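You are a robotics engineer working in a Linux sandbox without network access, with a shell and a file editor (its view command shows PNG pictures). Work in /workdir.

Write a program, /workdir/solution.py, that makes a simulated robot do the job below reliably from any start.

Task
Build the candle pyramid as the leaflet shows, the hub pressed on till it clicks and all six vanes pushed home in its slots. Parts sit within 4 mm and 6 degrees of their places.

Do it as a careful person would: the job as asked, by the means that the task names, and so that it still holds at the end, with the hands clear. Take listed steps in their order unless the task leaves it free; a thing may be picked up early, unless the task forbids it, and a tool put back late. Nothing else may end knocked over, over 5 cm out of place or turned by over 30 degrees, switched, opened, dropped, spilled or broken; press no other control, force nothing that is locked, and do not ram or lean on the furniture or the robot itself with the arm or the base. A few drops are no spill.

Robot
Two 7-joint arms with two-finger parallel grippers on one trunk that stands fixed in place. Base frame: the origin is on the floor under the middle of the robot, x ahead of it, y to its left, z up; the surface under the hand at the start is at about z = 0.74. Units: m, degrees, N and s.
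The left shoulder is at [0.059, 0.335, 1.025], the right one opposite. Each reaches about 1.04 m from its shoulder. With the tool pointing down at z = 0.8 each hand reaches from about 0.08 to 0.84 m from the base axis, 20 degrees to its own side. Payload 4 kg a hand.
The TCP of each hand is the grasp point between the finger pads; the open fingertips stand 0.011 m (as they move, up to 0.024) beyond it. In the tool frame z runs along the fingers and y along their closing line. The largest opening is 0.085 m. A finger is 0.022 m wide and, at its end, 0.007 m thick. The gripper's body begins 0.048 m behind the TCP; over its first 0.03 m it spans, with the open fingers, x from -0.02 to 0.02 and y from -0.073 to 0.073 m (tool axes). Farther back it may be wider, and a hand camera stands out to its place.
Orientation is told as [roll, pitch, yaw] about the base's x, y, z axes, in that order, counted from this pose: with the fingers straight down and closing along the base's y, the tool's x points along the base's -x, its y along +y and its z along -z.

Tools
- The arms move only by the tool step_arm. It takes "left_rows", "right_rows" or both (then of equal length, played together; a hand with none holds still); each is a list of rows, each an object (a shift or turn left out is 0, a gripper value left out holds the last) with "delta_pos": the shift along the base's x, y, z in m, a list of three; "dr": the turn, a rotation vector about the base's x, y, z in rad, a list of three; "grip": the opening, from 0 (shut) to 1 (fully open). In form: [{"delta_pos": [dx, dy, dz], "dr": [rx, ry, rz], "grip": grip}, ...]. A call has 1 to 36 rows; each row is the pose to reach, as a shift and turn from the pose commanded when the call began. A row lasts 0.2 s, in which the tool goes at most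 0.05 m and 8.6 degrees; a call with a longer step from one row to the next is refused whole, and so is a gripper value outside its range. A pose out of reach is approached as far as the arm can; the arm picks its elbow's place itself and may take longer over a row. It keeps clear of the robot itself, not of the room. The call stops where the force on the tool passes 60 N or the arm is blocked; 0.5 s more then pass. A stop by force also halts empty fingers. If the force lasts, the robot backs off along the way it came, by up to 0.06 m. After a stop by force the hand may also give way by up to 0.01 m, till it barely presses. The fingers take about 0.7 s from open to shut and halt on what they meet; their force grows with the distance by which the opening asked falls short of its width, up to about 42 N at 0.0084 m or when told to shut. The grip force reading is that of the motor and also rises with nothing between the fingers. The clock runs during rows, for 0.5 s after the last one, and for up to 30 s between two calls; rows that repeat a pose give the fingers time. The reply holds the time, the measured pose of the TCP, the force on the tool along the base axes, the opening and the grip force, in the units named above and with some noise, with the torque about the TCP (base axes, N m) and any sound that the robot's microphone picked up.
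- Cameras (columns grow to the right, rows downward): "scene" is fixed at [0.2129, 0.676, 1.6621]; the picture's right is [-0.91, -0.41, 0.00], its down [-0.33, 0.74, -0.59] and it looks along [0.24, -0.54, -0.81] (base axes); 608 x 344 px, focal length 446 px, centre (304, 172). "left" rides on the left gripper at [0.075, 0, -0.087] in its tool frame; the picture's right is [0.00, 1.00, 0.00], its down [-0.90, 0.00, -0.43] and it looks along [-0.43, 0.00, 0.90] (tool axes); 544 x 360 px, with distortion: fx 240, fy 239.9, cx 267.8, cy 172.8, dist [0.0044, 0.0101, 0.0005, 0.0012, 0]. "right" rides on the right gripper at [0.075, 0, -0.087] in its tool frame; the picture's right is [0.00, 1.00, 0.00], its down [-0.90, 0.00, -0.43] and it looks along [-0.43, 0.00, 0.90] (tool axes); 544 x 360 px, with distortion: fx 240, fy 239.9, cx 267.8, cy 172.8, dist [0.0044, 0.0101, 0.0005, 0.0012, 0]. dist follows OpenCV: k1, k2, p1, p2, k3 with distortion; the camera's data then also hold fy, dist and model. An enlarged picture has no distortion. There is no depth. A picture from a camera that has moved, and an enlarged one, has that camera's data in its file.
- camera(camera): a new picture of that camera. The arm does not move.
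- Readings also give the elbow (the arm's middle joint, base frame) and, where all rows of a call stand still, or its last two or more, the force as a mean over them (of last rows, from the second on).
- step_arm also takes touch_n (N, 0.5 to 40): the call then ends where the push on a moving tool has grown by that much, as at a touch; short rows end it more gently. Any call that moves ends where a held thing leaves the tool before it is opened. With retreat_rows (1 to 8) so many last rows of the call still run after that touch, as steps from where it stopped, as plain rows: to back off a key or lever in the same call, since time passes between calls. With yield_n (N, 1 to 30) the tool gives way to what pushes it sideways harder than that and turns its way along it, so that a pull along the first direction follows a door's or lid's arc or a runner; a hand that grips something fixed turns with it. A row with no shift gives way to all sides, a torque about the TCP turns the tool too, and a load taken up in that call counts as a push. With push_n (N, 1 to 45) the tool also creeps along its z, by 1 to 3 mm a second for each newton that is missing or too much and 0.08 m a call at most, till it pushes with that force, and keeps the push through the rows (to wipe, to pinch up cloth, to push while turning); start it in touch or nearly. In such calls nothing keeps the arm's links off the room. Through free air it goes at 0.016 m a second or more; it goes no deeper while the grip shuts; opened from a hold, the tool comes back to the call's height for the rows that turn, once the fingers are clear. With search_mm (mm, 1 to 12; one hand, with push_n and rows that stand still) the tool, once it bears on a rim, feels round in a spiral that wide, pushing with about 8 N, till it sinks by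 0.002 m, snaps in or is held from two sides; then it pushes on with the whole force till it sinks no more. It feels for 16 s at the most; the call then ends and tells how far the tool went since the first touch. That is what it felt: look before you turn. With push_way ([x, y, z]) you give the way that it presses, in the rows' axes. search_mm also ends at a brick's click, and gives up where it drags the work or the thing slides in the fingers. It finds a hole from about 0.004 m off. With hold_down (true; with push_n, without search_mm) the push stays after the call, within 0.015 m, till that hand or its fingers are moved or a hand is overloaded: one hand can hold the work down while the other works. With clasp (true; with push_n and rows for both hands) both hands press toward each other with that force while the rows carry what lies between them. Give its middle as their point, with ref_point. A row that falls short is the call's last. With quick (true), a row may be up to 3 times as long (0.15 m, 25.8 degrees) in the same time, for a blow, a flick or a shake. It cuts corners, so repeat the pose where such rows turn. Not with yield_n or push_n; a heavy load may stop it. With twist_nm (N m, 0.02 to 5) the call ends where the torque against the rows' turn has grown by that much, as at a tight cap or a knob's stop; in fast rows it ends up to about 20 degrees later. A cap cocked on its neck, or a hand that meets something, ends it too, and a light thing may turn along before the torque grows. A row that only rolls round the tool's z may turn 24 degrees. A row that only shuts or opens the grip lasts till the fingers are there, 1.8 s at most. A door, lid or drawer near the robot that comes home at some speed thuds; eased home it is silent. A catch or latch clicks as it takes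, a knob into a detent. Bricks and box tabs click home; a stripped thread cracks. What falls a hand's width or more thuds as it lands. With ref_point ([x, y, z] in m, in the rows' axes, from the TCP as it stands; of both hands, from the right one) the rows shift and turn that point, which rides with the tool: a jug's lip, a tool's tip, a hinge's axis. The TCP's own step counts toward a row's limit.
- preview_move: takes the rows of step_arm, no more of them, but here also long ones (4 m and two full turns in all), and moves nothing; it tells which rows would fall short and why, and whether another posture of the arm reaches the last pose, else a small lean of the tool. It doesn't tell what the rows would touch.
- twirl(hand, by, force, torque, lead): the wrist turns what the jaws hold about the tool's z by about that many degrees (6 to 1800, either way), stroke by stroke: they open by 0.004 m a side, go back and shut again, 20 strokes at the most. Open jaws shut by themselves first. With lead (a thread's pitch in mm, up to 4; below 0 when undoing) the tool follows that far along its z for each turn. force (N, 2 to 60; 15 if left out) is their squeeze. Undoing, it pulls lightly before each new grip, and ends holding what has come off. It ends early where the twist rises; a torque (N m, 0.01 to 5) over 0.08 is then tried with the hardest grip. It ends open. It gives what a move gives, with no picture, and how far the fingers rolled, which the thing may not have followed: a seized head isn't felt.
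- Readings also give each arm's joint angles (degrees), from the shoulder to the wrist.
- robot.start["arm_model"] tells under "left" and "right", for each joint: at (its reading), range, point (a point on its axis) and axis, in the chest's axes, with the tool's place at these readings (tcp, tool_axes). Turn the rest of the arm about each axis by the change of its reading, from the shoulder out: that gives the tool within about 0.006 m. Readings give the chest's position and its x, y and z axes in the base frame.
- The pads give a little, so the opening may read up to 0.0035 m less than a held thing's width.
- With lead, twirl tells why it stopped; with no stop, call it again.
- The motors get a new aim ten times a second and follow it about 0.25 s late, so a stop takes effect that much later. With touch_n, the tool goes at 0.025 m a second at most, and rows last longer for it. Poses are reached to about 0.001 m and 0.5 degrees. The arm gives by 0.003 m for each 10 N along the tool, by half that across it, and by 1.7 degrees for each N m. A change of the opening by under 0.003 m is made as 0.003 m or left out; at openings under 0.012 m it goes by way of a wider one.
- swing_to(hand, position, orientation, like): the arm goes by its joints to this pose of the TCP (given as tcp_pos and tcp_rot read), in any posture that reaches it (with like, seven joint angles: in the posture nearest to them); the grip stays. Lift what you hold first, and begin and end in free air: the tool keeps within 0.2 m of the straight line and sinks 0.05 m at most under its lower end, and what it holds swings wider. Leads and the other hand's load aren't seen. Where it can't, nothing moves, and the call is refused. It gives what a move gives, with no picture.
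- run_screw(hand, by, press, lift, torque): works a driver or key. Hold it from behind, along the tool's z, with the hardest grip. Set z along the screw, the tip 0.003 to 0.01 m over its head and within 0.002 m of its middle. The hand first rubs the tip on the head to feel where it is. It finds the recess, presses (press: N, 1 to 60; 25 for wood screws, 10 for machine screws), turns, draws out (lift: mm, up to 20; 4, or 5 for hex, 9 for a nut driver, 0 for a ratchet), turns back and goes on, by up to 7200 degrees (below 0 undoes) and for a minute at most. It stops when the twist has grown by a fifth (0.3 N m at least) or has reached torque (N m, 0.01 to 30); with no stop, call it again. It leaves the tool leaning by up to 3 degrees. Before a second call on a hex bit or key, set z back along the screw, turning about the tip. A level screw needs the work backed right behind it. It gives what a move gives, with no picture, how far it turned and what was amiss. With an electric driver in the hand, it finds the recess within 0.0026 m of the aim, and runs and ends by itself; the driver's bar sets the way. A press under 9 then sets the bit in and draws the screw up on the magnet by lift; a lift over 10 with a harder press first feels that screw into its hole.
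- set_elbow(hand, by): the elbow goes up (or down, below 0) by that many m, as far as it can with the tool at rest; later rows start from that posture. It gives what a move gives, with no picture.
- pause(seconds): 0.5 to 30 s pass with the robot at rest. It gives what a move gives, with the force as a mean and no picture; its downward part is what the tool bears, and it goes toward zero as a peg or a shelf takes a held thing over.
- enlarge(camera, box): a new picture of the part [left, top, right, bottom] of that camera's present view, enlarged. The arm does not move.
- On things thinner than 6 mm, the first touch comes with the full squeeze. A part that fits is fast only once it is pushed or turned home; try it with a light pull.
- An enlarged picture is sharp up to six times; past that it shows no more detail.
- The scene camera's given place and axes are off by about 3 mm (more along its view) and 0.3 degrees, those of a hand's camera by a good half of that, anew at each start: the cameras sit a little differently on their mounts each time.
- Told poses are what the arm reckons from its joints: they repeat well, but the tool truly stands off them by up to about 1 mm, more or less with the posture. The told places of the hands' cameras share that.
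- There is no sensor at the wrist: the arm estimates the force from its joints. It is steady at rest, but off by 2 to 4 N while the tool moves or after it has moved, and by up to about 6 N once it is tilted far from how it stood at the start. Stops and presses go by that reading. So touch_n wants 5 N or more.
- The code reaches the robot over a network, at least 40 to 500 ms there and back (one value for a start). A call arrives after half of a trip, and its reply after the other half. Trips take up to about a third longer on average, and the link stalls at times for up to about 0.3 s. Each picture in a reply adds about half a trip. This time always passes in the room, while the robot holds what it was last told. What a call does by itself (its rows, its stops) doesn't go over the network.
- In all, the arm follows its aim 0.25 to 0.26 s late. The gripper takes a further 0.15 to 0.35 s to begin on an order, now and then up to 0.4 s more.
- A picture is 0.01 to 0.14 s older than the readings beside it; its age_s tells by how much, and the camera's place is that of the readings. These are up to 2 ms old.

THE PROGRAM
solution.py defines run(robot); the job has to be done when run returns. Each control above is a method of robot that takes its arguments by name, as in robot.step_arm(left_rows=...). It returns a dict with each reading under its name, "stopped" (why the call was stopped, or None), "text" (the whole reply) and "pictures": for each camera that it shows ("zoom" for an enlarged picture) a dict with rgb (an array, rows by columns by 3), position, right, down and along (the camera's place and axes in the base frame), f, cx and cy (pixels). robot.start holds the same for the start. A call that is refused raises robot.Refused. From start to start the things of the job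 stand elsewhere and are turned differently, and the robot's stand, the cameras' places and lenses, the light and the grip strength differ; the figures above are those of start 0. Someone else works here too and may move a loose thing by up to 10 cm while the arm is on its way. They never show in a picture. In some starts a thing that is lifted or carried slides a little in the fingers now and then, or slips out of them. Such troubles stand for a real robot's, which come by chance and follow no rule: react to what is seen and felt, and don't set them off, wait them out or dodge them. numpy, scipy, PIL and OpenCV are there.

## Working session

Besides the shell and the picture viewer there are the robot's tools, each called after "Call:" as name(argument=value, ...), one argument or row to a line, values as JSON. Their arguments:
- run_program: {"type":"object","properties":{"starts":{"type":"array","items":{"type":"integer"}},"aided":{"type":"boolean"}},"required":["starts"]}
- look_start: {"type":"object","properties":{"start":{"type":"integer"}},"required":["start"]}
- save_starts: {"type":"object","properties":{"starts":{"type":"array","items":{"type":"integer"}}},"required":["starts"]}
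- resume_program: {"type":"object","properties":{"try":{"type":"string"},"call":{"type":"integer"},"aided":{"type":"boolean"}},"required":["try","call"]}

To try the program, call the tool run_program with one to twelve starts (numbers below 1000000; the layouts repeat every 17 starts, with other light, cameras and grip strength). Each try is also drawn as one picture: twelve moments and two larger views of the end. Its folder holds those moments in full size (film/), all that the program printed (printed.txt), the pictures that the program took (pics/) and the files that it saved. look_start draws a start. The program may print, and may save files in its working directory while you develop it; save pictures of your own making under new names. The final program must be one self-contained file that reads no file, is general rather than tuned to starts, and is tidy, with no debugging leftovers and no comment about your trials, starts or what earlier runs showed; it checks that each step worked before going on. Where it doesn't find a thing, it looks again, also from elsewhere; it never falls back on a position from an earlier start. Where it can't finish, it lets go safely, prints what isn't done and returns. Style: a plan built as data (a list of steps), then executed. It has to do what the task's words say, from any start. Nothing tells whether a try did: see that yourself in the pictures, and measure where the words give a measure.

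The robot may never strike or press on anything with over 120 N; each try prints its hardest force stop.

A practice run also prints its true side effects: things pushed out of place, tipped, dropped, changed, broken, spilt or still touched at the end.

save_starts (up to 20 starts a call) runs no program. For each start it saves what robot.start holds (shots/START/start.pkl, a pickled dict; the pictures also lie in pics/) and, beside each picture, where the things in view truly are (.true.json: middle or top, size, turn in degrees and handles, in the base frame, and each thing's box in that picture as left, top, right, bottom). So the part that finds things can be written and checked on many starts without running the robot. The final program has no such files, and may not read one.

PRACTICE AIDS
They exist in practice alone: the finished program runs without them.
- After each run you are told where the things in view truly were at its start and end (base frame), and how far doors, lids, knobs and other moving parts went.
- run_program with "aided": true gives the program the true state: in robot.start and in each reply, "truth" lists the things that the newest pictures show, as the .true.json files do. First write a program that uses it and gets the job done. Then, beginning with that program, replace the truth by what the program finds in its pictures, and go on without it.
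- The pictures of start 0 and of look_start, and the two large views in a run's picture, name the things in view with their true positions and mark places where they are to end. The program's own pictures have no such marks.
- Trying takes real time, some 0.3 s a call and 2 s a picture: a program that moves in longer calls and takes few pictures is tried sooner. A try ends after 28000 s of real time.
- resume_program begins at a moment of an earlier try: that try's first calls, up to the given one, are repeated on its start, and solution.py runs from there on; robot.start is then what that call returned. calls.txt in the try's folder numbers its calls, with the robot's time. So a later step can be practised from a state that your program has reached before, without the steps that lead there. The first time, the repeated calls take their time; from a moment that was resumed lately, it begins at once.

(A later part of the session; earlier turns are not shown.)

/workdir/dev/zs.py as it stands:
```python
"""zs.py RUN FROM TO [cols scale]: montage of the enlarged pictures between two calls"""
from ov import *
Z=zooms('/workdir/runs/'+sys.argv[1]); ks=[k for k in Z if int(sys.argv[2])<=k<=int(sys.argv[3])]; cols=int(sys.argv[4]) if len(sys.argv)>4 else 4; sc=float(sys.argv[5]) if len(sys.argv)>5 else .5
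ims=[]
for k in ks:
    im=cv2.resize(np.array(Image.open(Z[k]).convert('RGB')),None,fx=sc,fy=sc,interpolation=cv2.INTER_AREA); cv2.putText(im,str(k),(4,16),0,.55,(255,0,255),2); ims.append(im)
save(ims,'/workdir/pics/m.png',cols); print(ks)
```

Call:
run_program(
  starts=[162,163,164,165,166,167,168,169,170,171,172,173],
)

```text
start 162: the program ran to its end; ended at 1598 s after 1027 calls; force stops 0; side effects: none; picture: runs/065_start162/film.png
truly, at the start (base frame, m): pyramid base middle [0.493, 0.056, 0.758], turned -89.0 degrees; pyramid turntable middle [0.666, 0.446, 0.844], turned -128.0 degrees; skep figure middle [0.399, 0.529, 0.753], turned 174.0 degrees; apple tree figure middle [0.313, 0.034, 0.773], turned 179.0 degrees; turned post middle [0.472, 0.46, 0.844], turned -91.0 degrees; beeswax candle middle [0.387, 0.461, 0.79], turned -91.0 degrees; turned post middle [0.471, 0.396, 0.844], turned -91.0 degrees; beeswax candle middle [0.386, 0.397, 0.79], turned -91.0 degrees; turned post middle [0.47, 0.332, 0.844], turned -91.0 degrees; beeswax candle middle [0.385, 0.333, 0.79], turned -91.0 degrees; turned post middle [0.47, 0.268, 0.844], turned -91.0 degrees; beeswax candle middle [0.385, 0.269, 0.79], turned -91.0 degrees; pyramid cross middle [0.539, -0.278, 0.77], turned -95.0 degrees; pyramid vane middle [0.451, -0.167, 0.771], turned -95.0 degrees; pyramid vane middle [0.44, -0.292, 0.771], turned -95.0 degrees; pyramid vane middle [0.405, -0.163, 0.771], turned -95.0 degrees
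truly, at the end (base frame, m): pyramid base middle [0.495, 0.056, 0.758], turned -89.0 degrees; pyramid turntable middle [0.496, 0.056, 0.862], turned -87.0 degrees; skep figure middle [0.454, 0.04, 0.795], turned -119.0 degrees; apple tree figure middle [0.494, 0.086, 0.815], turned -101.0 degrees; turned post middle [0.563, 0.057, 0.845], turned 179.0 degrees; beeswax candle middle [0.557, 0.121, 0.793], turned -45.0 degrees; turned post middle [0.494, 0.124, 0.845], turned -105.0 degrees; beeswax candle middle [0.434, -0.009, 0.793], turned 121.0 degrees; turned post middle [0.427, 0.054, 0.845], turned -46.0 degrees; beeswax candle middle [0.431, 0.118, 0.793], turned 31.0 degrees; turned post middle [0.497, -0.012, 0.845], turned -58.0 degrees; beeswax candle middle [0.56, -0.005, 0.793], turned -88.0 degrees; pyramid cross middle [0.496, 0.056, 0.925], turned -89.0 degrees; pyramid vane middle [0.555, 0.026, 0.961], turned -27.0 degrees; pyramid vane middle [0.499, -0.01, 0.961], turned -87.0 degrees; pyramid vane middle [0.437, 0.087, 0.961], turned 153.0 degrees
Not done: 1 x skep

start 163: the program ran to its end; ended at 1582 s after 985 calls; force stops 0; side effects: none; picture: runs/065_start163/film.png
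truly, at the start (base frame, m): pyramid base middle [0.427, -0.039, 0.758], turned -90.0 degrees; pyramid turntable middle [0.604, 0.412, 0.838], turned 118.0 degrees; skep figure middle [0.591, 0.093, 0.753], turned -163.0 degrees; apple tree figure middle [0.532, 0.229, 0.767], turned 13.0 degrees; turned post middle [0.432, 0.385, 0.844], turned -110.0 degrees; beeswax candle middle [0.352, 0.414, 0.79], turned -110.0 degrees; turned post middle [0.41, 0.325, 0.844], turned -110.0 degrees; beeswax candle middle [0.33, 0.353, 0.79], turned -110.0 degrees; turned post middle [0.388, 0.264, 0.844], turned -110.0 degrees; beeswax candle middle [0.308, 0.293, 0.79], turned -110.0 degrees; turned post middle [0.367, 0.204, 0.844], turned -110.0 degrees; beeswax candle middle [0.287, 0.233, 0.79], turned -110.0 degrees; pyramid cross middle [0.544, -0.398, 0.77], turned -94.0 degrees; pyramid vane middle [0.453, -0.29, 0.771], turned -94.0 degrees; pyramid vane middle [0.445, -0.415, 0.771], turned -94.0 degrees; pyramid vane middle [0.406, -0.287, 0.771], turned -94.0 degrees
truly, at the end (base frame, m): pyramid base middle [0.428, -0.038, 0.758], turned -90.0 degrees; pyramid turntable middle [0.427, -0.038, 0.862], turned -1.0 degrees; skep figure middle [0.398, -0.038, 0.805], turned 154.0 degrees; apple tree figure middle [0.458, -0.039, 0.815], turned -125.0 degrees; turned post middle [0.428, 0.03, 0.845], turned 180.0 degrees; beeswax candle middle [0.491, 0.025, 0.793], turned -60.0 degrees; turned post middle [0.428, -0.106, 0.845], turned -90.0 degrees; beeswax candle middle [0.365, 0.025, 0.793], turned 45.0 degrees; turned post middle [0.36, -0.038, 0.845], turned -90.0 degrees; beeswax candle middle [0.365, -0.102, 0.793], turned 119.0 degrees; turned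 post middle [0.496, -0.038, 0.845], turned -136.0 degrees; beeswax candle middle [0.491, -0.101, 0.793], turned -61.0 degrees; pyramid cross middle [0.428, -0.039, 0.925], turned -90.0 degrees; pyramid vane middle [0.361, -0.039, 0.961], turned -180.0 degrees; pyramid vane middle [0.394, -0.096, 0.961], turned -120.0 degrees; pyramid vane middle [0.494, -0.038, 0.961], turned 0.0 degrees

start 164: the program ran to its end; ended at 1661 s after 1012 calls; force stops 0; side effects: none; picture: runs/065_start164/film.png
truly, at the start (base frame, m): pyramid base middle [0.538, -0.016, 0.758], turned -97.0 degrees; pyramid turntable middle [0.656, 0.431, 0.859], turned -108.0 degrees; skep figure middle [0.303, 0.394, 0.753], turned -119.0 degrees; apple tree figure middle [0.576, 0.105, 0.752], turned -92.0 degrees; turned post middle [0.493, 0.42, 0.844], turned -98.0 degrees; beeswax candle middle [0.409, 0.433, 0.79], turned -98.0 degrees; turned post middle [0.484, 0.357, 0.844], turned -98.0 degrees; beeswax candle middle [0.4, 0.369, 0.79], turned -98.0 degrees; turned post middle [0.475, 0.294, 0.844], turned -98.0 degrees; beeswax candle middle [0.39, 0.306, 0.79], turned -98.0 degrees; turned post middle [0.465, 0.23, 0.844], turned -98.0 degrees; beeswax candle middle [0.381, 0.243, 0.79], turned -98.0 degrees; pyramid cross middle [0.5, -0.336, 0.77], turned -91.0 degrees; pyramid vane middle [0.404, -0.232, 0.771], turned -91.0 degrees; pyramid vane middle [0.401, -0.357, 0.771], turned -91.0 degrees; pyramid vane middle [0.357, -0.23, 0.771], turned -91.0 degrees
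truly, at the end (base frame, m): pyramid base middle [0.54, -0.016, 0.758], turned -97.0 degrees; pyramid turntable middle [0.54, -0.015, 0.862], turned 176.0 degrees; skep figure middle [0.51, -0.013, 0.805], turned -29.0 degrees; apple tree figure middle [0.57, -0.018, 0.815], turned -3.0 degrees; turned post middle [0.608, -0.024, 0.845], turned -127.0 degrees; beeswax candle middle [0.61, 0.04, 0.793], turned -52.0 degrees; turned post middle [0.548, 0.052, 0.845], turned -36.0 degrees; beeswax candle middle [0.485, 0.054, 0.793], turned 8.0 degrees; turned post middle [0.473, -0.008, 0.845], turned -51.0 degrees; beeswax candle middle [0.47, -0.071, 0.793], turned 99.0 degrees; turned post middle [0.532, -0.083, 0.845], turned -142.0 degrees; beeswax candle middle [0.595, -0.085, 0.793], turned -96.0 degrees; pyramid cross middle [0.541, -0.016, 0.925], turned -97.0 degrees; pyramid vane middle [0.581, 0.038, 0.961], turned 52.0 degrees; pyramid vane middle [0.515, 0.046, 0.961], turned 112.0 degrees; pyramid vane middle [0.5, -0.068, 0.961], turned -128.0 degrees

start 165: the program ran to its end; ended at 1524 s after 968 calls; force stops 1, the hardest at 60 N; side effects: none; picture: runs/065_start165/film.png
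truly, at the start (base frame, m): pyramid base middle [0.52, 0.037, 0.758], turned -97.0 degrees; pyramid turntable middle [0.612, 0.336, 0.859], turned 18.0 degrees; skep figure middle [0.322, 0.498, 0.762], turned -177.0 degrees; apple tree figure middle [0.437, 0.471, 0.773], turned -127.0 degrees; turned post middle [0.46, 0.419, 0.844], turned -86.0 degrees; beeswax candle middle [0.375, 0.413, 0.79], turned -86.0 degrees; turned post middle [0.465, 0.355, 0.844], turned -86.0 degrees; beeswax candle middle [0.38, 0.349, 0.79], turned -86.0 degrees; turned post middle [0.47, 0.291, 0.844], turned -86.0 degrees; beeswax candle middle [0.385, 0.285, 0.79], turned -86.0 degrees; turned post middle [0.475, 0.228, 0.844], turned -86.0 degrees; beeswax candle middle [0.39, 0.221, 0.79], turned -86.0 degrees; pyramid cross middle [0.515, -0.34, 0.77], turned -110.0 degrees; pyramid vane middle [0.458, -0.211, 0.771], turned -110.0 degrees; pyramid vane middle [0.415, -0.329, 0.771], turned -110.0 degrees; pyramid vane middle [0.413, -0.195, 0.771], turned -110.0 degrees
truly, at the end (base frame, m): pyramid base middle [0.53, 0.036, 0.758], turned -97.0 degrees; pyramid turntable middle [0.531, 0.037, 0.862], turned 0.0 degrees; skep figure middle [0.561, 0.036, 0.805], turned 169.0 degrees; apple tree figure middle [0.5, 0.037, 0.815], turned 22.0 degrees; turned post middle [0.522, -0.031, 0.845], turned -124.0 degrees; beeswax candle middle [0.475, 0.107, 0.793], turned 8.0 degrees; turned post middle [0.462, 0.045, 0.845], turned -50.0 degrees; beeswax candle middle [0.461, -0.019, 0.793], turned 113.0 degrees; turned post middle [0.538, 0.104, 0.845], turned -35.0 degrees; beeswax candle middle [0.585, -0.034, 0.793], turned -82.0 degrees; turned post middle [0.597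, 0.028, 0.845], turned -38.0 degrees; beeswax candle middle [0.601, 0.092, 0.793], turned -22.0 degrees; pyramid cross middle [0.529, 0.036, 0.926], turned -97.0 degrees; pyramid vane middle [0.557, -0.024, 0.961], turned -67.0 degrees; pyramid vane middle [0.491, -0.017, 0.961], turned -127.0 degrees; pyramid vane middle [0.597, 0.029, 0.961], turned -7.0 degrees

start 166: the program ran to its end; ended at 1832 s after 927 calls; force stops 0; side effects: none; picture: runs/065_start166/film.png
truly, at the start (base frame, m): pyramid base middle [0.417, -0.05, 0.758], turned 8.0 degrees; pyramid turntable middle [0.505, 0.381, 0.844], turned 126.0 degrees; skep figure middle [0.45, 0.228, 0.777], turned -35.0 degrees; apple tree figure middle [0.364, 0.4, 0.773], turned 89.0 degrees; turned post middle [0.405, 0.336, 0.844], turned -90.0 degrees; beeswax candle middle [0.32, 0.336, 0.79], turned -90.0 degrees; turned post middle [0.405, 0.272, 0.844], turned -90.0 degrees; beeswax candle middle [0.32, 0.272, 0.79], turned -90.0 degrees; turned post middle [0.405, 0.208, 0.844], turned -90.0 degrees; beeswax candle middle [0.32, 0.208, 0.79], turned -90.0 degrees; turned post middle [0.405, 0.144, 0.844], turned -90.0 degrees; beeswax candle middle [0.32, 0.144, 0.79], turned -90.0 degrees; pyramid cross middle [0.462, -0.437, 0.77], turned -112.0 degrees; pyramid vane middle [0.41, -0.306, 0.771], turned -112.0 degrees; pyramid vane middle [0.363, -0.422, 0.771], turned -112.0 degrees; pyramid vane middle [0.366, -0.289, 0.771], turned -112.0 degrees
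truly, at the end (base frame, m): pyramid base middle [0.418, -0.049, 0.758], turned 8.0 degrees; pyramid turntable middle [0.418, -0.049, 0.862], turned 7.0 degrees; skep figure middle [0.388, -0.053, 0.805], turned -17.0 degrees; apple tree figure middle [0.448, -0.046, 0.815], turned 20.0 degrees; turned post middle [0.35, -0.059, 0.845], turned -66.0 degrees; beeswax candle middle [0.346, 0.004, 0.793], turned 68.0 degrees; turned post middle [0.408, 0.018, 0.845], turned -66.0 degrees; beeswax candle middle [0.365, -0.12, 0.793], turned 141.0 degrees; turned post middle [0.427, -0.117, 0.845], turned -67.0 degrees; beeswax candle middle [0.472, 0.022, 0.793], turned -7.0 degrees; turned post middle [0.485, -0.04, 0.845], turned -39.0 degrees; beeswax candle middle [0.489, -0.103, 0.793], turned -36.0 degrees; pyramid cross middle [0.418, -0.05, 0.925], turned -82.0 degrees; pyramid vane middle [0.377, 0.003, 0.961], turned 128.0 degrees; pyramid vane middle [0.352, -0.059, 0.961], turned -172.0 degrees; pyramid vane middle [0.484, -0.04, 0.961], turned 8.0 degrees

start 167: the program ran to its end; ended at 2408 s after 1282 calls; force stops 0; side effects: none; picture: runs/065_start167/film.png
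truly, at the start (base frame, m): pyramid base middle [0.52, -0.029, 0.758], turned 4.0 degrees; pyramid turntable middle [0.592, 0.404, 0.844], turned 26.0 degrees; skep figure middle [0.514, 0.275, 0.778], turned -92.0 degrees; apple tree figure middle [0.248, 0.232, 0.773], turned -14.0 degrees; turned post middle [0.414, 0.405, 0.844], turned -92.0 degrees; beeswax candle middle [0.33, 0.408, 0.79], turned -92.0 degrees; turned post middle [0.412, 0.341, 0.844], turned -92.0 degrees; beeswax candle middle [0.327, 0.344, 0.79], turned -92.0 degrees; turned post middle [0.409, 0.277, 0.844], turned -92.0 degrees; beeswax candle middle [0.325, 0.28, 0.79], turned -92.0 degrees; turned post middle [0.407, 0.213, 0.844], turned -92.0 degrees; beeswax candle middle [0.322, 0.216, 0.79], turned -92.0 degrees; pyramid cross middle [0.488, -0.358, 0.77], turned -87.0 degrees; pyramid vane middle [0.384, -0.262, 0.771], turned -87.0 degrees; pyramid vane middle [0.391, -0.387, 0.771], turned -87.0 degrees; pyramid vane middle [0.337, -0.265, 0.771], turned -87.0 degrees
truly, at the end (base frame, m): pyramid base middle [0.521, -0.029, 0.758], turned 5.0 degrees; pyramid turntable middle [0.521, -0.029, 0.862], turned -76.0 degrees; skep figure middle [0.528, -0.058, 0.805], turned -60.0 degrees; apple tree figure middle [0.514, 0.001, 0.815], turned 117.0 degrees; turned post middle [0.527, -0.097, 0.845], turned -160.0 degrees; beeswax candle middle [0.579, 0.037, 0.793], turned -49.0 degrees; turned post middle [0.454, -0.035, 0.845], turned -69.0 degrees; beeswax candle middle [0.453, 0.029, 0.793], turned 20.0 degrees; turned post middle [0.516, 0.038, 0.845], turned -145.0 degrees; beeswax candle middle [0.464, -0.097, 0.793], turned 124.0 degrees; turned post middle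 [0.589, -0.024, 0.845], turned -25.0 degrees; beeswax candle middle [0.589, -0.087, 0.793], turned -85.0 degrees; pyramid cross middle [0.521, -0.03, 0.925], turned -85.0 degrees; pyramid vane middle [0.458, -0.01, 0.961], turned 164.0 degrees; pyramid vane middle [0.473, -0.075, 0.961], turned -136.0 degrees; pyramid vane middle [0.586, -0.048, 0.961], turned -16.0 degrees
Given up: the fingers missed the vane.
Not done: 1 x vane

start 168: the program ran to its end; ended at 1723 s after 1099 calls; force stops 0; side effects: none; picture: runs/065_start168/film.png
truly, at the start (base frame, m): pyramid base middle [0.544, 0.03, 0.758], turned -87.0 degrees; pyramid turntable middle [0.683, 0.423, 0.844], turned -91.0 degrees; skep figure middle [0.357, 0.044, 0.762], turned -148.0 degrees; apple tree figure middle [0.36, 0.105, 0.773], turned -12.0 degrees; turned post middle [0.495, 0.45, 0.844], turned -103.0 degrees; beeswax candle middle [0.413, 0.469, 0.79], turned -103.0 degrees; turned post middle [0.481, 0.388, 0.844], turned -103.0 degrees; beeswax candle middle [0.398, 0.407, 0.79], turned -103.0 degrees; turned post middle [0.466, 0.325, 0.844], turned -103.0 degrees; beeswax candle middle [0.383, 0.345, 0.79], turned -103.0 degrees; turned post middle [0.451, 0.263, 0.844], turned -103.0 degrees; beeswax candle middle [0.369, 0.283, 0.79], turned -103.0 degrees; pyramid cross middle [0.559, -0.301, 0.77], turned -81.0 degrees; pyramid vane middle [0.446, -0.216, 0.771], turned -81.0 degrees; pyramid vane middle [0.466, -0.339, 0.771], turned -81.0 degrees; pyramid vane middle [0.4, -0.223, 0.771], turned -81.0 degrees
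truly, at the end (base frame, m): pyramid base middle [0.549, 0.031, 0.758], turned -87.0 degrees; pyramid turntable middle [0.549, 0.031, 0.862], turned 5.0 degrees; skep figure middle [0.579, 0.033, 0.805], turned -144.0 degrees; apple tree figure middle [0.519, 0.029, 0.815], turned 155.0 degrees; turned post middle [0.617, 0.035, 0.845], turned -114.0 degrees; beeswax candle middle [0.608, 0.098, 0.793], turned -57.0 degrees; turned post middle [0.553, -0.037, 0.845], turned -82.0 degrees; beeswax candle middle [0.49, -0.035, 0.793], turned 108.0 degrees; turned post middle [0.545, 0.099, 0.845], turned -143.0 degrees; beeswax candle middle [0.482, 0.09, 0.793], turned 4.0 degrees; turned post middle [0.481, 0.027, 0.845], turned -69.0 degrees; beeswax candle middle [0.616, -0.028, 0.793], turned -102.0 degrees; pyramid cross middle [0.549, 0.031, 0.926], turned -87.0 degrees; pyramid vane middle [0.512, 0.086, 0.961], turned 124.0 degrees; pyramid vane middle [0.483, 0.026, 0.961], turned -176.0 degrees; pyramid vane middle [0.586, -0.026, 0.96], turned -57.0 degrees

start 169: the program ran to its end; ended at 1322 s after 706 calls; force stops 0; side effects: none; picture: runs/065_start169/film.png
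truly, at the start (base frame, m): pyramid base middle [0.561, 0.065, 0.758], turned 4.0 degrees; pyramid turntable middle [0.559, 0.444, 0.861], turned -84.0 degrees; skep figure middle [0.646, 0.406, 0.762], turned 60.0 degrees; apple tree figure middle [0.498, 0.526, 0.773], turned 54.0 degrees; turned post middle [0.451, 0.464, 0.844], turned -84.0 degrees; beeswax candle middle [0.367, 0.456, 0.79], turned -84.0 degrees; turned post middle [0.458, 0.4, 0.844], turned -84.0 degrees; beeswax candle middle [0.373, 0.392, 0.79], turned -84.0 degrees; turned post middle [0.464, 0.337, 0.844], turned -84.0 degrees; beeswax candle middle [0.379, 0.328, 0.79], turned -84.0 degrees; turned post middle [0.47, 0.273, 0.844], turned -84.0 degrees; beeswax candle middle [0.386, 0.265, 0.79], turned -84.0 degrees; pyramid cross middle [0.536, -0.312, 0.77], turned -103.0 degrees; pyramid vane middle [0.463, -0.19, 0.771], turned -103.0 degrees; pyramid vane middle [0.435, -0.312, 0.771], turned -103.0 degrees; pyramid vane middle [0.418, -0.18, 0.771], turned -103.0 degrees
truly, at the end (base frame, m): pyramid base middle [0.562, 0.065, 0.758], turned 4.0 degrees; pyramid turntable middle [0.562, 0.066, 0.862], turned -129.0 degrees; skep figure middle [0.502, 0.028, 0.769], turned -69.0 degrees; apple tree figure middle [0.574, 0.092, 0.817], turned -28.0 degrees; turned post middle [0.565, -0.003, 0.845], turned -147.0 degrees; beeswax candle middle [0.621, 0.132, 0.793], turned -42.0 degrees; turned post middle [0.494, 0.061, 0.845], turned -35.0 degrees; beeswax candle middle [0.495, 0.124, 0.793], turned 19.0 degrees; turned post middle [0.557, 0.133, 0.845], turned -114.0 degrees; beeswax candle middle [0.503, -0.001, 0.793], turned 124.0 degrees; turned post middle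 [0.629, 0.069, 0.845], turned -22.0 degrees; beeswax candle middle [0.628, 0.007, 0.793], turned -57.0 degrees; pyramid cross middle [0.561, 0.065, 0.926], turned -87.0 degrees; pyramid vane middle [0.464, -0.19, 0.771], turned -103.0 degrees; pyramid vane middle [0.495, 0.076, 0.961], turned 171.0 degrees; pyramid vane middle [0.418, -0.18, 0.771], turned -103.0 degrees
Given up: the vane is not where it seemed to be.
Not done: 6 x vane

start 170: the program ran to its end; ended at 1663 s after 839 calls; force stops 0; side effects: none; picture: runs/065_start170/film.png
truly, at the start (base frame, m): pyramid base middle [0.395, 0.041, 0.758], turned -4.0 degrees; pyramid turntable middle [0.536, 0.46, 0.844], turned 172.0 degrees; skep figure middle [0.509, 0.291, 0.777], turned -65.0 degrees; apple tree figure middle [0.647, 0.342, 0.773], turned -171.0 degrees; turned post middle [0.446, 0.411, 0.844], turned -89.0 degrees; beeswax candle middle [0.361, 0.409, 0.79], turned -89.0 degrees; turned post middle [0.448, 0.347, 0.844], turned -89.0 degrees; beeswax candle middle [0.363, 0.345, 0.79], turned -89.0 degrees; turned post middle [0.449, 0.283, 0.844], turned -89.0 degrees; beeswax candle middle [0.364, 0.281, 0.79], turned -89.0 degrees; turned post middle [0.45, 0.219, 0.844], turned -89.0 degrees; beeswax candle middle [0.365, 0.217, 0.79], turned -89.0 degrees; pyramid cross middle [0.545, -0.286, 0.77], turned -91.0 degrees; pyramid vane middle [0.449, -0.182, 0.771], turned -91.0 degrees; pyramid vane middle [0.446, -0.307, 0.771], turned -91.0 degrees; pyramid vane middle [0.402, -0.181, 0.771], turned -91.0 degrees
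truly, at the end (base frame, m): pyramid base middle [0.396, 0.042, 0.758], turned -4.0 degrees; pyramid turntable middle [0.396, 0.042, 0.862], turned 86.0 degrees; skep figure middle [0.399, 0.072, 0.805], turned 88.0 degrees; apple tree figure middle [0.393, 0.012, 0.815], turned -131.0 degrees; turned post middle [0.4, 0.109, 0.845], turned -108.0 degrees; beeswax candle middle [0.455, -0.026, 0.793], turned -123.0 degrees; turned post middle [0.328, 0.046, 0.845], turned -63.0 degrees; beeswax candle middle [0.329, -0.017, 0.793], turned 105.0 degrees; turned post middle [0.391, -0.026, 0.845], turned -110.0 degrees; beeswax candle middle [0.337, 0.108, 0.793], turned 26.0 degrees; turned post middle [0.463, 0.037, 0.845], turned -34.0 degrees; beeswax candle middle [0.462, 0.101, 0.793], turned -49.0 degrees; pyramid cross middle [0.396, 0.041, 0.925], turned -94.0 degrees; pyramid vane middle [0.341, 0.079, 0.961], turned 146.0 degrees; pyramid vane middle [0.336, 0.012, 0.961], turned -154.0 degrees; pyramid vane middle [0.451, 0.005, 0.961], turned -34.0 degrees

start 171: the program ran to its end; ended at 1658 s after 973 calls; force stops 0; side effects: none; picture: runs/065_start171/film.png
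truly, at the start (base frame, m): pyramid base middle [0.468, 0.0, 0.758], turned 96.0 degrees; pyramid turntable middle [0.466, 0.531, 0.844], turned 72.0 degrees; skep figure middle [0.561, 0.483, 0.762], turned -39.0 degrees; apple tree figure middle [0.636, 0.288, 0.773], turned -115.0 degrees; turned post middle [0.463, 0.435, 0.844], turned -96.0 degrees; beeswax candle middle [0.378, 0.444, 0.79], turned -96.0 degrees; turned post middle [0.456, 0.371, 0.844], turned -96.0 degrees; beeswax candle middle [0.372, 0.38, 0.79], turned -96.0 degrees; turned post middle [0.449, 0.308, 0.844], turned -96.0 degrees; beeswax candle middle [0.365, 0.317, 0.79], turned -96.0 degrees; turned post middle [0.442, 0.244, 0.844], turned -96.0 degrees; beeswax candle middle [0.358, 0.253, 0.79], turned -96.0 degrees; pyramid cross middle [0.472, -0.325, 0.77], turned -81.0 degrees; pyramid vane middle [0.359, -0.24, 0.771], turned -81.0 degrees; pyramid vane middle [0.379, -0.364, 0.771], turned -81.0 degrees; pyramid vane middle [0.313, -0.247, 0.771], turned -81.0 degrees
truly, at the end (base frame, m): pyramid base middle [0.469, 0.001, 0.758], turned 96.0 degrees; pyramid turntable middle [0.469, 0.001, 0.862], turned 3.0 degrees; skep figure middle [0.439, -0.001, 0.805], turned 54.0 degrees; apple tree figure middle [0.499, 0.003, 0.815], turned 20.0 degrees; turned post middle [0.537, 0.009, 0.845], turned -54.0 degrees; beeswax candle middle [0.525, 0.071, 0.793], turned -39.0 degrees; turned post middle [0.477, -0.067, 0.845], turned -144.0 degrees; beeswax candle middle [0.413, -0.069, 0.793], turned 111.0 degrees; turned post middle [0.402, -0.006, 0.845], turned -39.0 degrees; beeswax candle middle [0.4, 0.057, 0.793], turned 51.0 degrees; turned post middle [0.462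, 0.069, 0.845], turned -83.0 degrees; beeswax candle middle [0.539, -0.054, 0.793], turned -101.0 degrees; pyramid cross middle [0.469, 0.0, 0.925], turned -84.0 degrees; pyramid vane middle [0.403, -0.006, 0.961], turned -174.0 degrees; pyramid vane middle [0.442, -0.06, 0.961], turned -114.0 degrees; pyramid vane middle [0.535, 0.008, 0.961], turned 6.0 degrees

start 172: the program ran to its end; ended at 1652 s after 980 calls; force stops 0; side effects: none; picture: runs/065_start172/film.png
truly, at the start (base frame, m): pyramid base middle [0.527, 0.069, 0.758], turned -88.0 degrees; pyramid turntable middle [0.712, 0.463, 0.838], turned 104.0 degrees; skep figure middle [0.362, 0.06, 0.762], turned 31.0 degrees; apple tree figure middle [0.294, 0.235, 0.773], turned 35.0 degrees; turned post middle [0.5, 0.476, 0.844], turned -85.0 degrees; beeswax candle middle [0.415, 0.468, 0.79], turned -85.0 degrees; turned post middle [0.506, 0.412, 0.844], turned -85.0 degrees; beeswax candle middle [0.421, 0.404, 0.79], turned -85.0 degrees; turned post middle [0.512, 0.348, 0.844], turned -85.0 degrees; beeswax candle middle [0.427, 0.341, 0.79], turned -85.0 degrees; turned post middle [0.518, 0.285, 0.844], turned -85.0 degrees; beeswax candle middle [0.433, 0.277, 0.79], turned -85.0 degrees; pyramid cross middle [0.515, -0.266, 0.77], turned -92.0 degrees; pyramid vane middle [0.421, -0.161, 0.771], turned -92.0 degrees; pyramid vane middle [0.416, -0.286, 0.771], turned -92.0 degrees; pyramid vane middle [0.374, -0.159, 0.771], turned -92.0 degrees
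truly, at the end (base frame, m): pyramid base middle [0.53, 0.07, 0.758], turned -88.0 degrees; pyramid turntable middle [0.53, 0.07, 0.862], turned -87.0 degrees; skep figure middle [0.531, 0.04, 0.805], turned -61.0 degrees; apple tree figure middle [0.528, 0.1, 0.815], turned 168.0 degrees; turned post middle [0.598, 0.072, 0.845], turned -118.0 degrees; beeswax candle middle [0.591, 0.135, 0.793], turned -43.0 degrees; turned post middle [0.528, 0.138, 0.845], turned -117.0 degrees; beeswax candle middle [0.47, 0.005, 0.793], turned 121.0 degrees; turned post middle [0.462, 0.068, 0.845], turned -50.0 degrees; beeswax candle middle [0.465, 0.131, 0.793], turned 32.0 degrees; turned post middle [0.533, 0.002, 0.845], turned -118.0 degrees; beeswax candle middle [0.595, 0.01, 0.793], turned -73.0 degrees; pyramid cross middle [0.53, 0.07, 0.926], turned -88.0 degrees; pyramid vane middle [0.586, 0.106, 0.961], turned 32.0 degrees; pyramid vane middle [0.527, 0.137, 0.961], turned 92.0 degrees; pyramid vane middle [0.532, 0.004, 0.961], turned -88.0 degrees

start 173: the program ran to its end; ended at 641 s after 351 calls; force stops 0; side effects: advent skep on the floor; picture: runs/065_start173/film.png
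truly, at the start (base frame, m): pyramid base middle [0.495, 0.005, 0.758], turned -77.0 degrees; pyramid turntable middle [0.474, 0.504, 0.844], turned -161.0 degrees; skep figure middle [0.261, 0.115, 0.762], turned -126.0 degrees; apple tree figure middle [0.556, 0.347, 0.767], turned -42.0 degrees; turned post middle [0.419, 0.418, 0.844], turned -94.0 degrees; beeswax candle middle [0.334, 0.425, 0.79], turned -94.0 degrees; turned post middle [0.414, 0.355, 0.844], turned -94.0 degrees; beeswax candle middle [0.33, 0.361, 0.79], turned -94.0 degrees; turned post middle [0.41, 0.291, 0.844], turned -94.0 degrees; beeswax candle middle [0.325, 0.297, 0.79], turned -94.0 degrees; turned post middle [0.405, 0.227, 0.844], turned -94.0 degrees; beeswax candle middle [0.32, 0.233, 0.79], turned -94.0 degrees; pyramid cross middle [0.465, -0.39, 0.77], turned -113.0 degrees; pyramid vane middle [0.414, -0.258, 0.771], turned -113.0 degrees; pyramid vane middle [0.366, -0.373, 0.771], turned -113.0 degrees; pyramid vane middle [0.371, -0.239, 0.771], turned -113.0 degrees
truly, at the end (base frame, m): pyramid base middle [0.495, 0.005, 0.758], turned -77.0 degrees; pyramid turntable middle [0.496, 0.005, 0.862], turned 103.0 degrees; apple tree figure middle [0.503, -0.024, 0.815], turned -15.0 degrees; turned post middle [0.419, 0.418, 0.844], turned -94.0 degrees; beeswax candle middle [0.334, 0.425, 0.79], turned -94.0 degrees; turned post middle [0.414, 0.355, 0.844], turned -94.0 degrees; beeswax candle middle [0.33, 0.361, 0.79], turned -94.0 degrees; turned post middle [0.41, 0.291, 0.844], turned -94.0 degrees; beeswax candle middle [0.325, 0.297, 0.79], turned -94.0 degrees; turned post middle [0.405, 0.227, 0.844], turned -94.0 degrees; beeswax candle middle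 [0.32, 0.233, 0.79], turned -94.0 degrees; pyramid cross middle [0.465, -0.39, 0.77], turned -113.0 degrees; pyramid vane middle [0.414, -0.258, 0.771], turned -113.0 degrees; pyramid vane middle [0.366, -0.373, 0.771], turned -113.0 degrees; pyramid vane middle [0.371, -0.239, 0.771], turned -113.0 degrees; pyramid vane middle [0.322, -0.354, 0.771], turned -113.0 degrees
Given up: no skep is to be seen.
Not done: 1 x skep, 4 x post, 1 x cross, 4 x candle, 1 x hub, 6 x vane
```

```bash
cd /workdir; for s in 169 173 167 162; do echo == $s; awk '{printf "%s",($4=="enlarge"?"E":$4=="swing_to"?"W":".")}' runs/065_start$s/calls.txt | fold -w 100 | cat -n | awk -v s=$s '(s==173&&NR<3)||(s!=173&&NR>3&&NR<12)'; echo; done
```

```text
== 169
     4	.E.........E.E..E.E..E...E.....E.........E...E.......E.........E..EE....EE......EE....EE..........EE
     5	................EE................EE...........E.E.E.E...E.E.E.E...E..E...E.E.E.E...E.E.E.E..E.E...E
     6	.E.E.E...E.E.E..E....E.E.E.E...E.E.E.E...E.E.E..E....E.E.E.E...E.E.E..E..W..E.E.E.E..E.E...E.E.E.E..
     7	.E.E.E.E..E.E...E.E.E.E...E.E.E.E...E.E.E.E...E.E.E.E..E.E.W..E.E.E.E...E.E.E.E...E.E.E.E...E.E.E.E.
     8	.E.E.W

== 173
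     1	.W.W..E.E.E.E...E.E.E.E..E.E.E.E..E.E.E.E..E..E...E......E.E..........E.E.E.E.E..E......E......E..E.
     2	E..E.E.E..E..W.E.E.E.E....E.E.E.E...E.E.E.E..E.E.E..E...E..........E.E.E.E...E.E.E.E...E.E.E.E...E.E

== 167
     4	.E...E.....E.........E...E.E.E.E..E.....E.........E..E.......E..........E..EE...EE.....EE.....EE....
     5	......EE................EE...............EE...............EE.....................EE........E.......E
     6	..........E.EE....EE.....EE.....EE....EE.....EE.....EE............EE..............EE........E.......
     7	E..........E.EE....EE.EE......EE...........EE................EE......................EE........E....
     8	...E..........E.EE..EE......EE..........EE...............EE......................EE........E.......E
     9	..........E.EE..EE......EE...........EE..............EE........E......E..............E.EE....EE....E
    10	E.EE......EE...........EE...............EE......W..E.........E..E.E.W.E.E..E.E.....E.E.E.E...E.E.E.E
    11	..E..E...E...E.E....E.E.E.E...E.E.E.E..E..E..W.E.E.E..E.W..E.E.E.E...E.E.E.E..E.E.W..E.E.E...E....E.

== 162
     4	..E...E......E.........E.E.E..E.E..E.....E.........E..E.......E..........E..EE....EE......EE........
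     5	...EE...............EE......................EE.......E.......E..........E.EE...EE.....EE............
     6	EE................EE.......E.......E..........E..EE....EE.....EE.....EE...........EE...............E
     7	E.......................EE.......E.......E.........E..EE..EE.....EE............EE...............EE..
     8	...............EE..........W....E..........E.EEE..............EE........E.......E.........E.EE....EE
     9	.....EE....EE...........EE................EE......................EE........E.......E..........E.EE.
    10	...EE.....EE.....EE...........EE...............EE.........E.....E..E.E..E.E..E..E...W...E.E.E.E...E.
    11	E.E.E...E.....E..E.E..E.E..
```

```bash
cd /workdir/dev; python3 zs.py 065_start169 350 440 6 0.45; cp ../pics/m.png ../pics/m169.png; python3 zs.py 065_start162 610 760 8 0.36; cp ../pics/m.png ../pics/m162.png; python3 zs.py 065_start167 940 1020 7 0.42; cp ../pics/m.png ../pics/m167.png; python3 zs.py 065_start173 96 167 8 0.33; sed -n '400,440p' ../runs/065_start169/calls.txt | awk '{printf "%s:%.1f%s ",$1,$2-t,($4=="enlarge"?"E":"");t=$2}'; echo; sed -n '144,170p' ../runs/065_start173/calls.txt | awk '{printf "%s:%.1f%s ",$1,$2-t,($4=="enlarge"?"E":"");t=$2}'
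```

```text
[354, 364, 367, 368, 373, 374, 381, 382, 387, 388, 399, 400, 417, 418, 435, 436]
[625, 626, 634, 642, 652, 655, 656, 659, 660, 666, 667, 680, 681, 697, 698, 716, 717, 733, 744, 746, 747, 748]
[941, 942, 952, 962, 965, 967, 971, 973, 976, 978, 984, 986, 988, 990, 994, 996, 998, 1000, 1003, 1006, 1010, 1014, 1016]
[96, 99, 101, 104, 106, 108, 111, 116, 118, 120, 122, 127, 129, 131, 133, 137, 139, 141, 143, 146, 148, 150, 153, 157]
400:785.0E 401:1.6 402:2.5 403:1.0 404:1.1 405:1.0 406:1.1 407:1.1 408:1.0 409:1.1 410:1.1 411:1.0 412:1.1 413:1.0 414:1.7 415:1.2 416:1.3 417:0.2E 418:0.2E 419:2.0 420:1.7 421:1.0 422:1.1 423:1.0 424:1.1 425:1.1 426:1.1 427:1.0 428:1.1 429:1.0 430:1.1 431:1.1 432:1.0 433:1.7 434:1.3 435:0.1E 436:0.2E 437:5.8 438:1.4 439:1.5 440:1.9 
144:299.6 145:4.9 146:0.1E 147:4.7 148:0.0E 149:5.2 150:0.0E 151:5.0 152:0.7 153:0.1E 154:7.6 155:4.8 156:0.9 157:0.1E 158:1.3 159:2.4 160:1.8 161:1.8 162:1.7 163:0.7 164:1.2 165:3.7 166:1.6 167:2.6 168:0.1E 169:2.3 170:0.1E 
```

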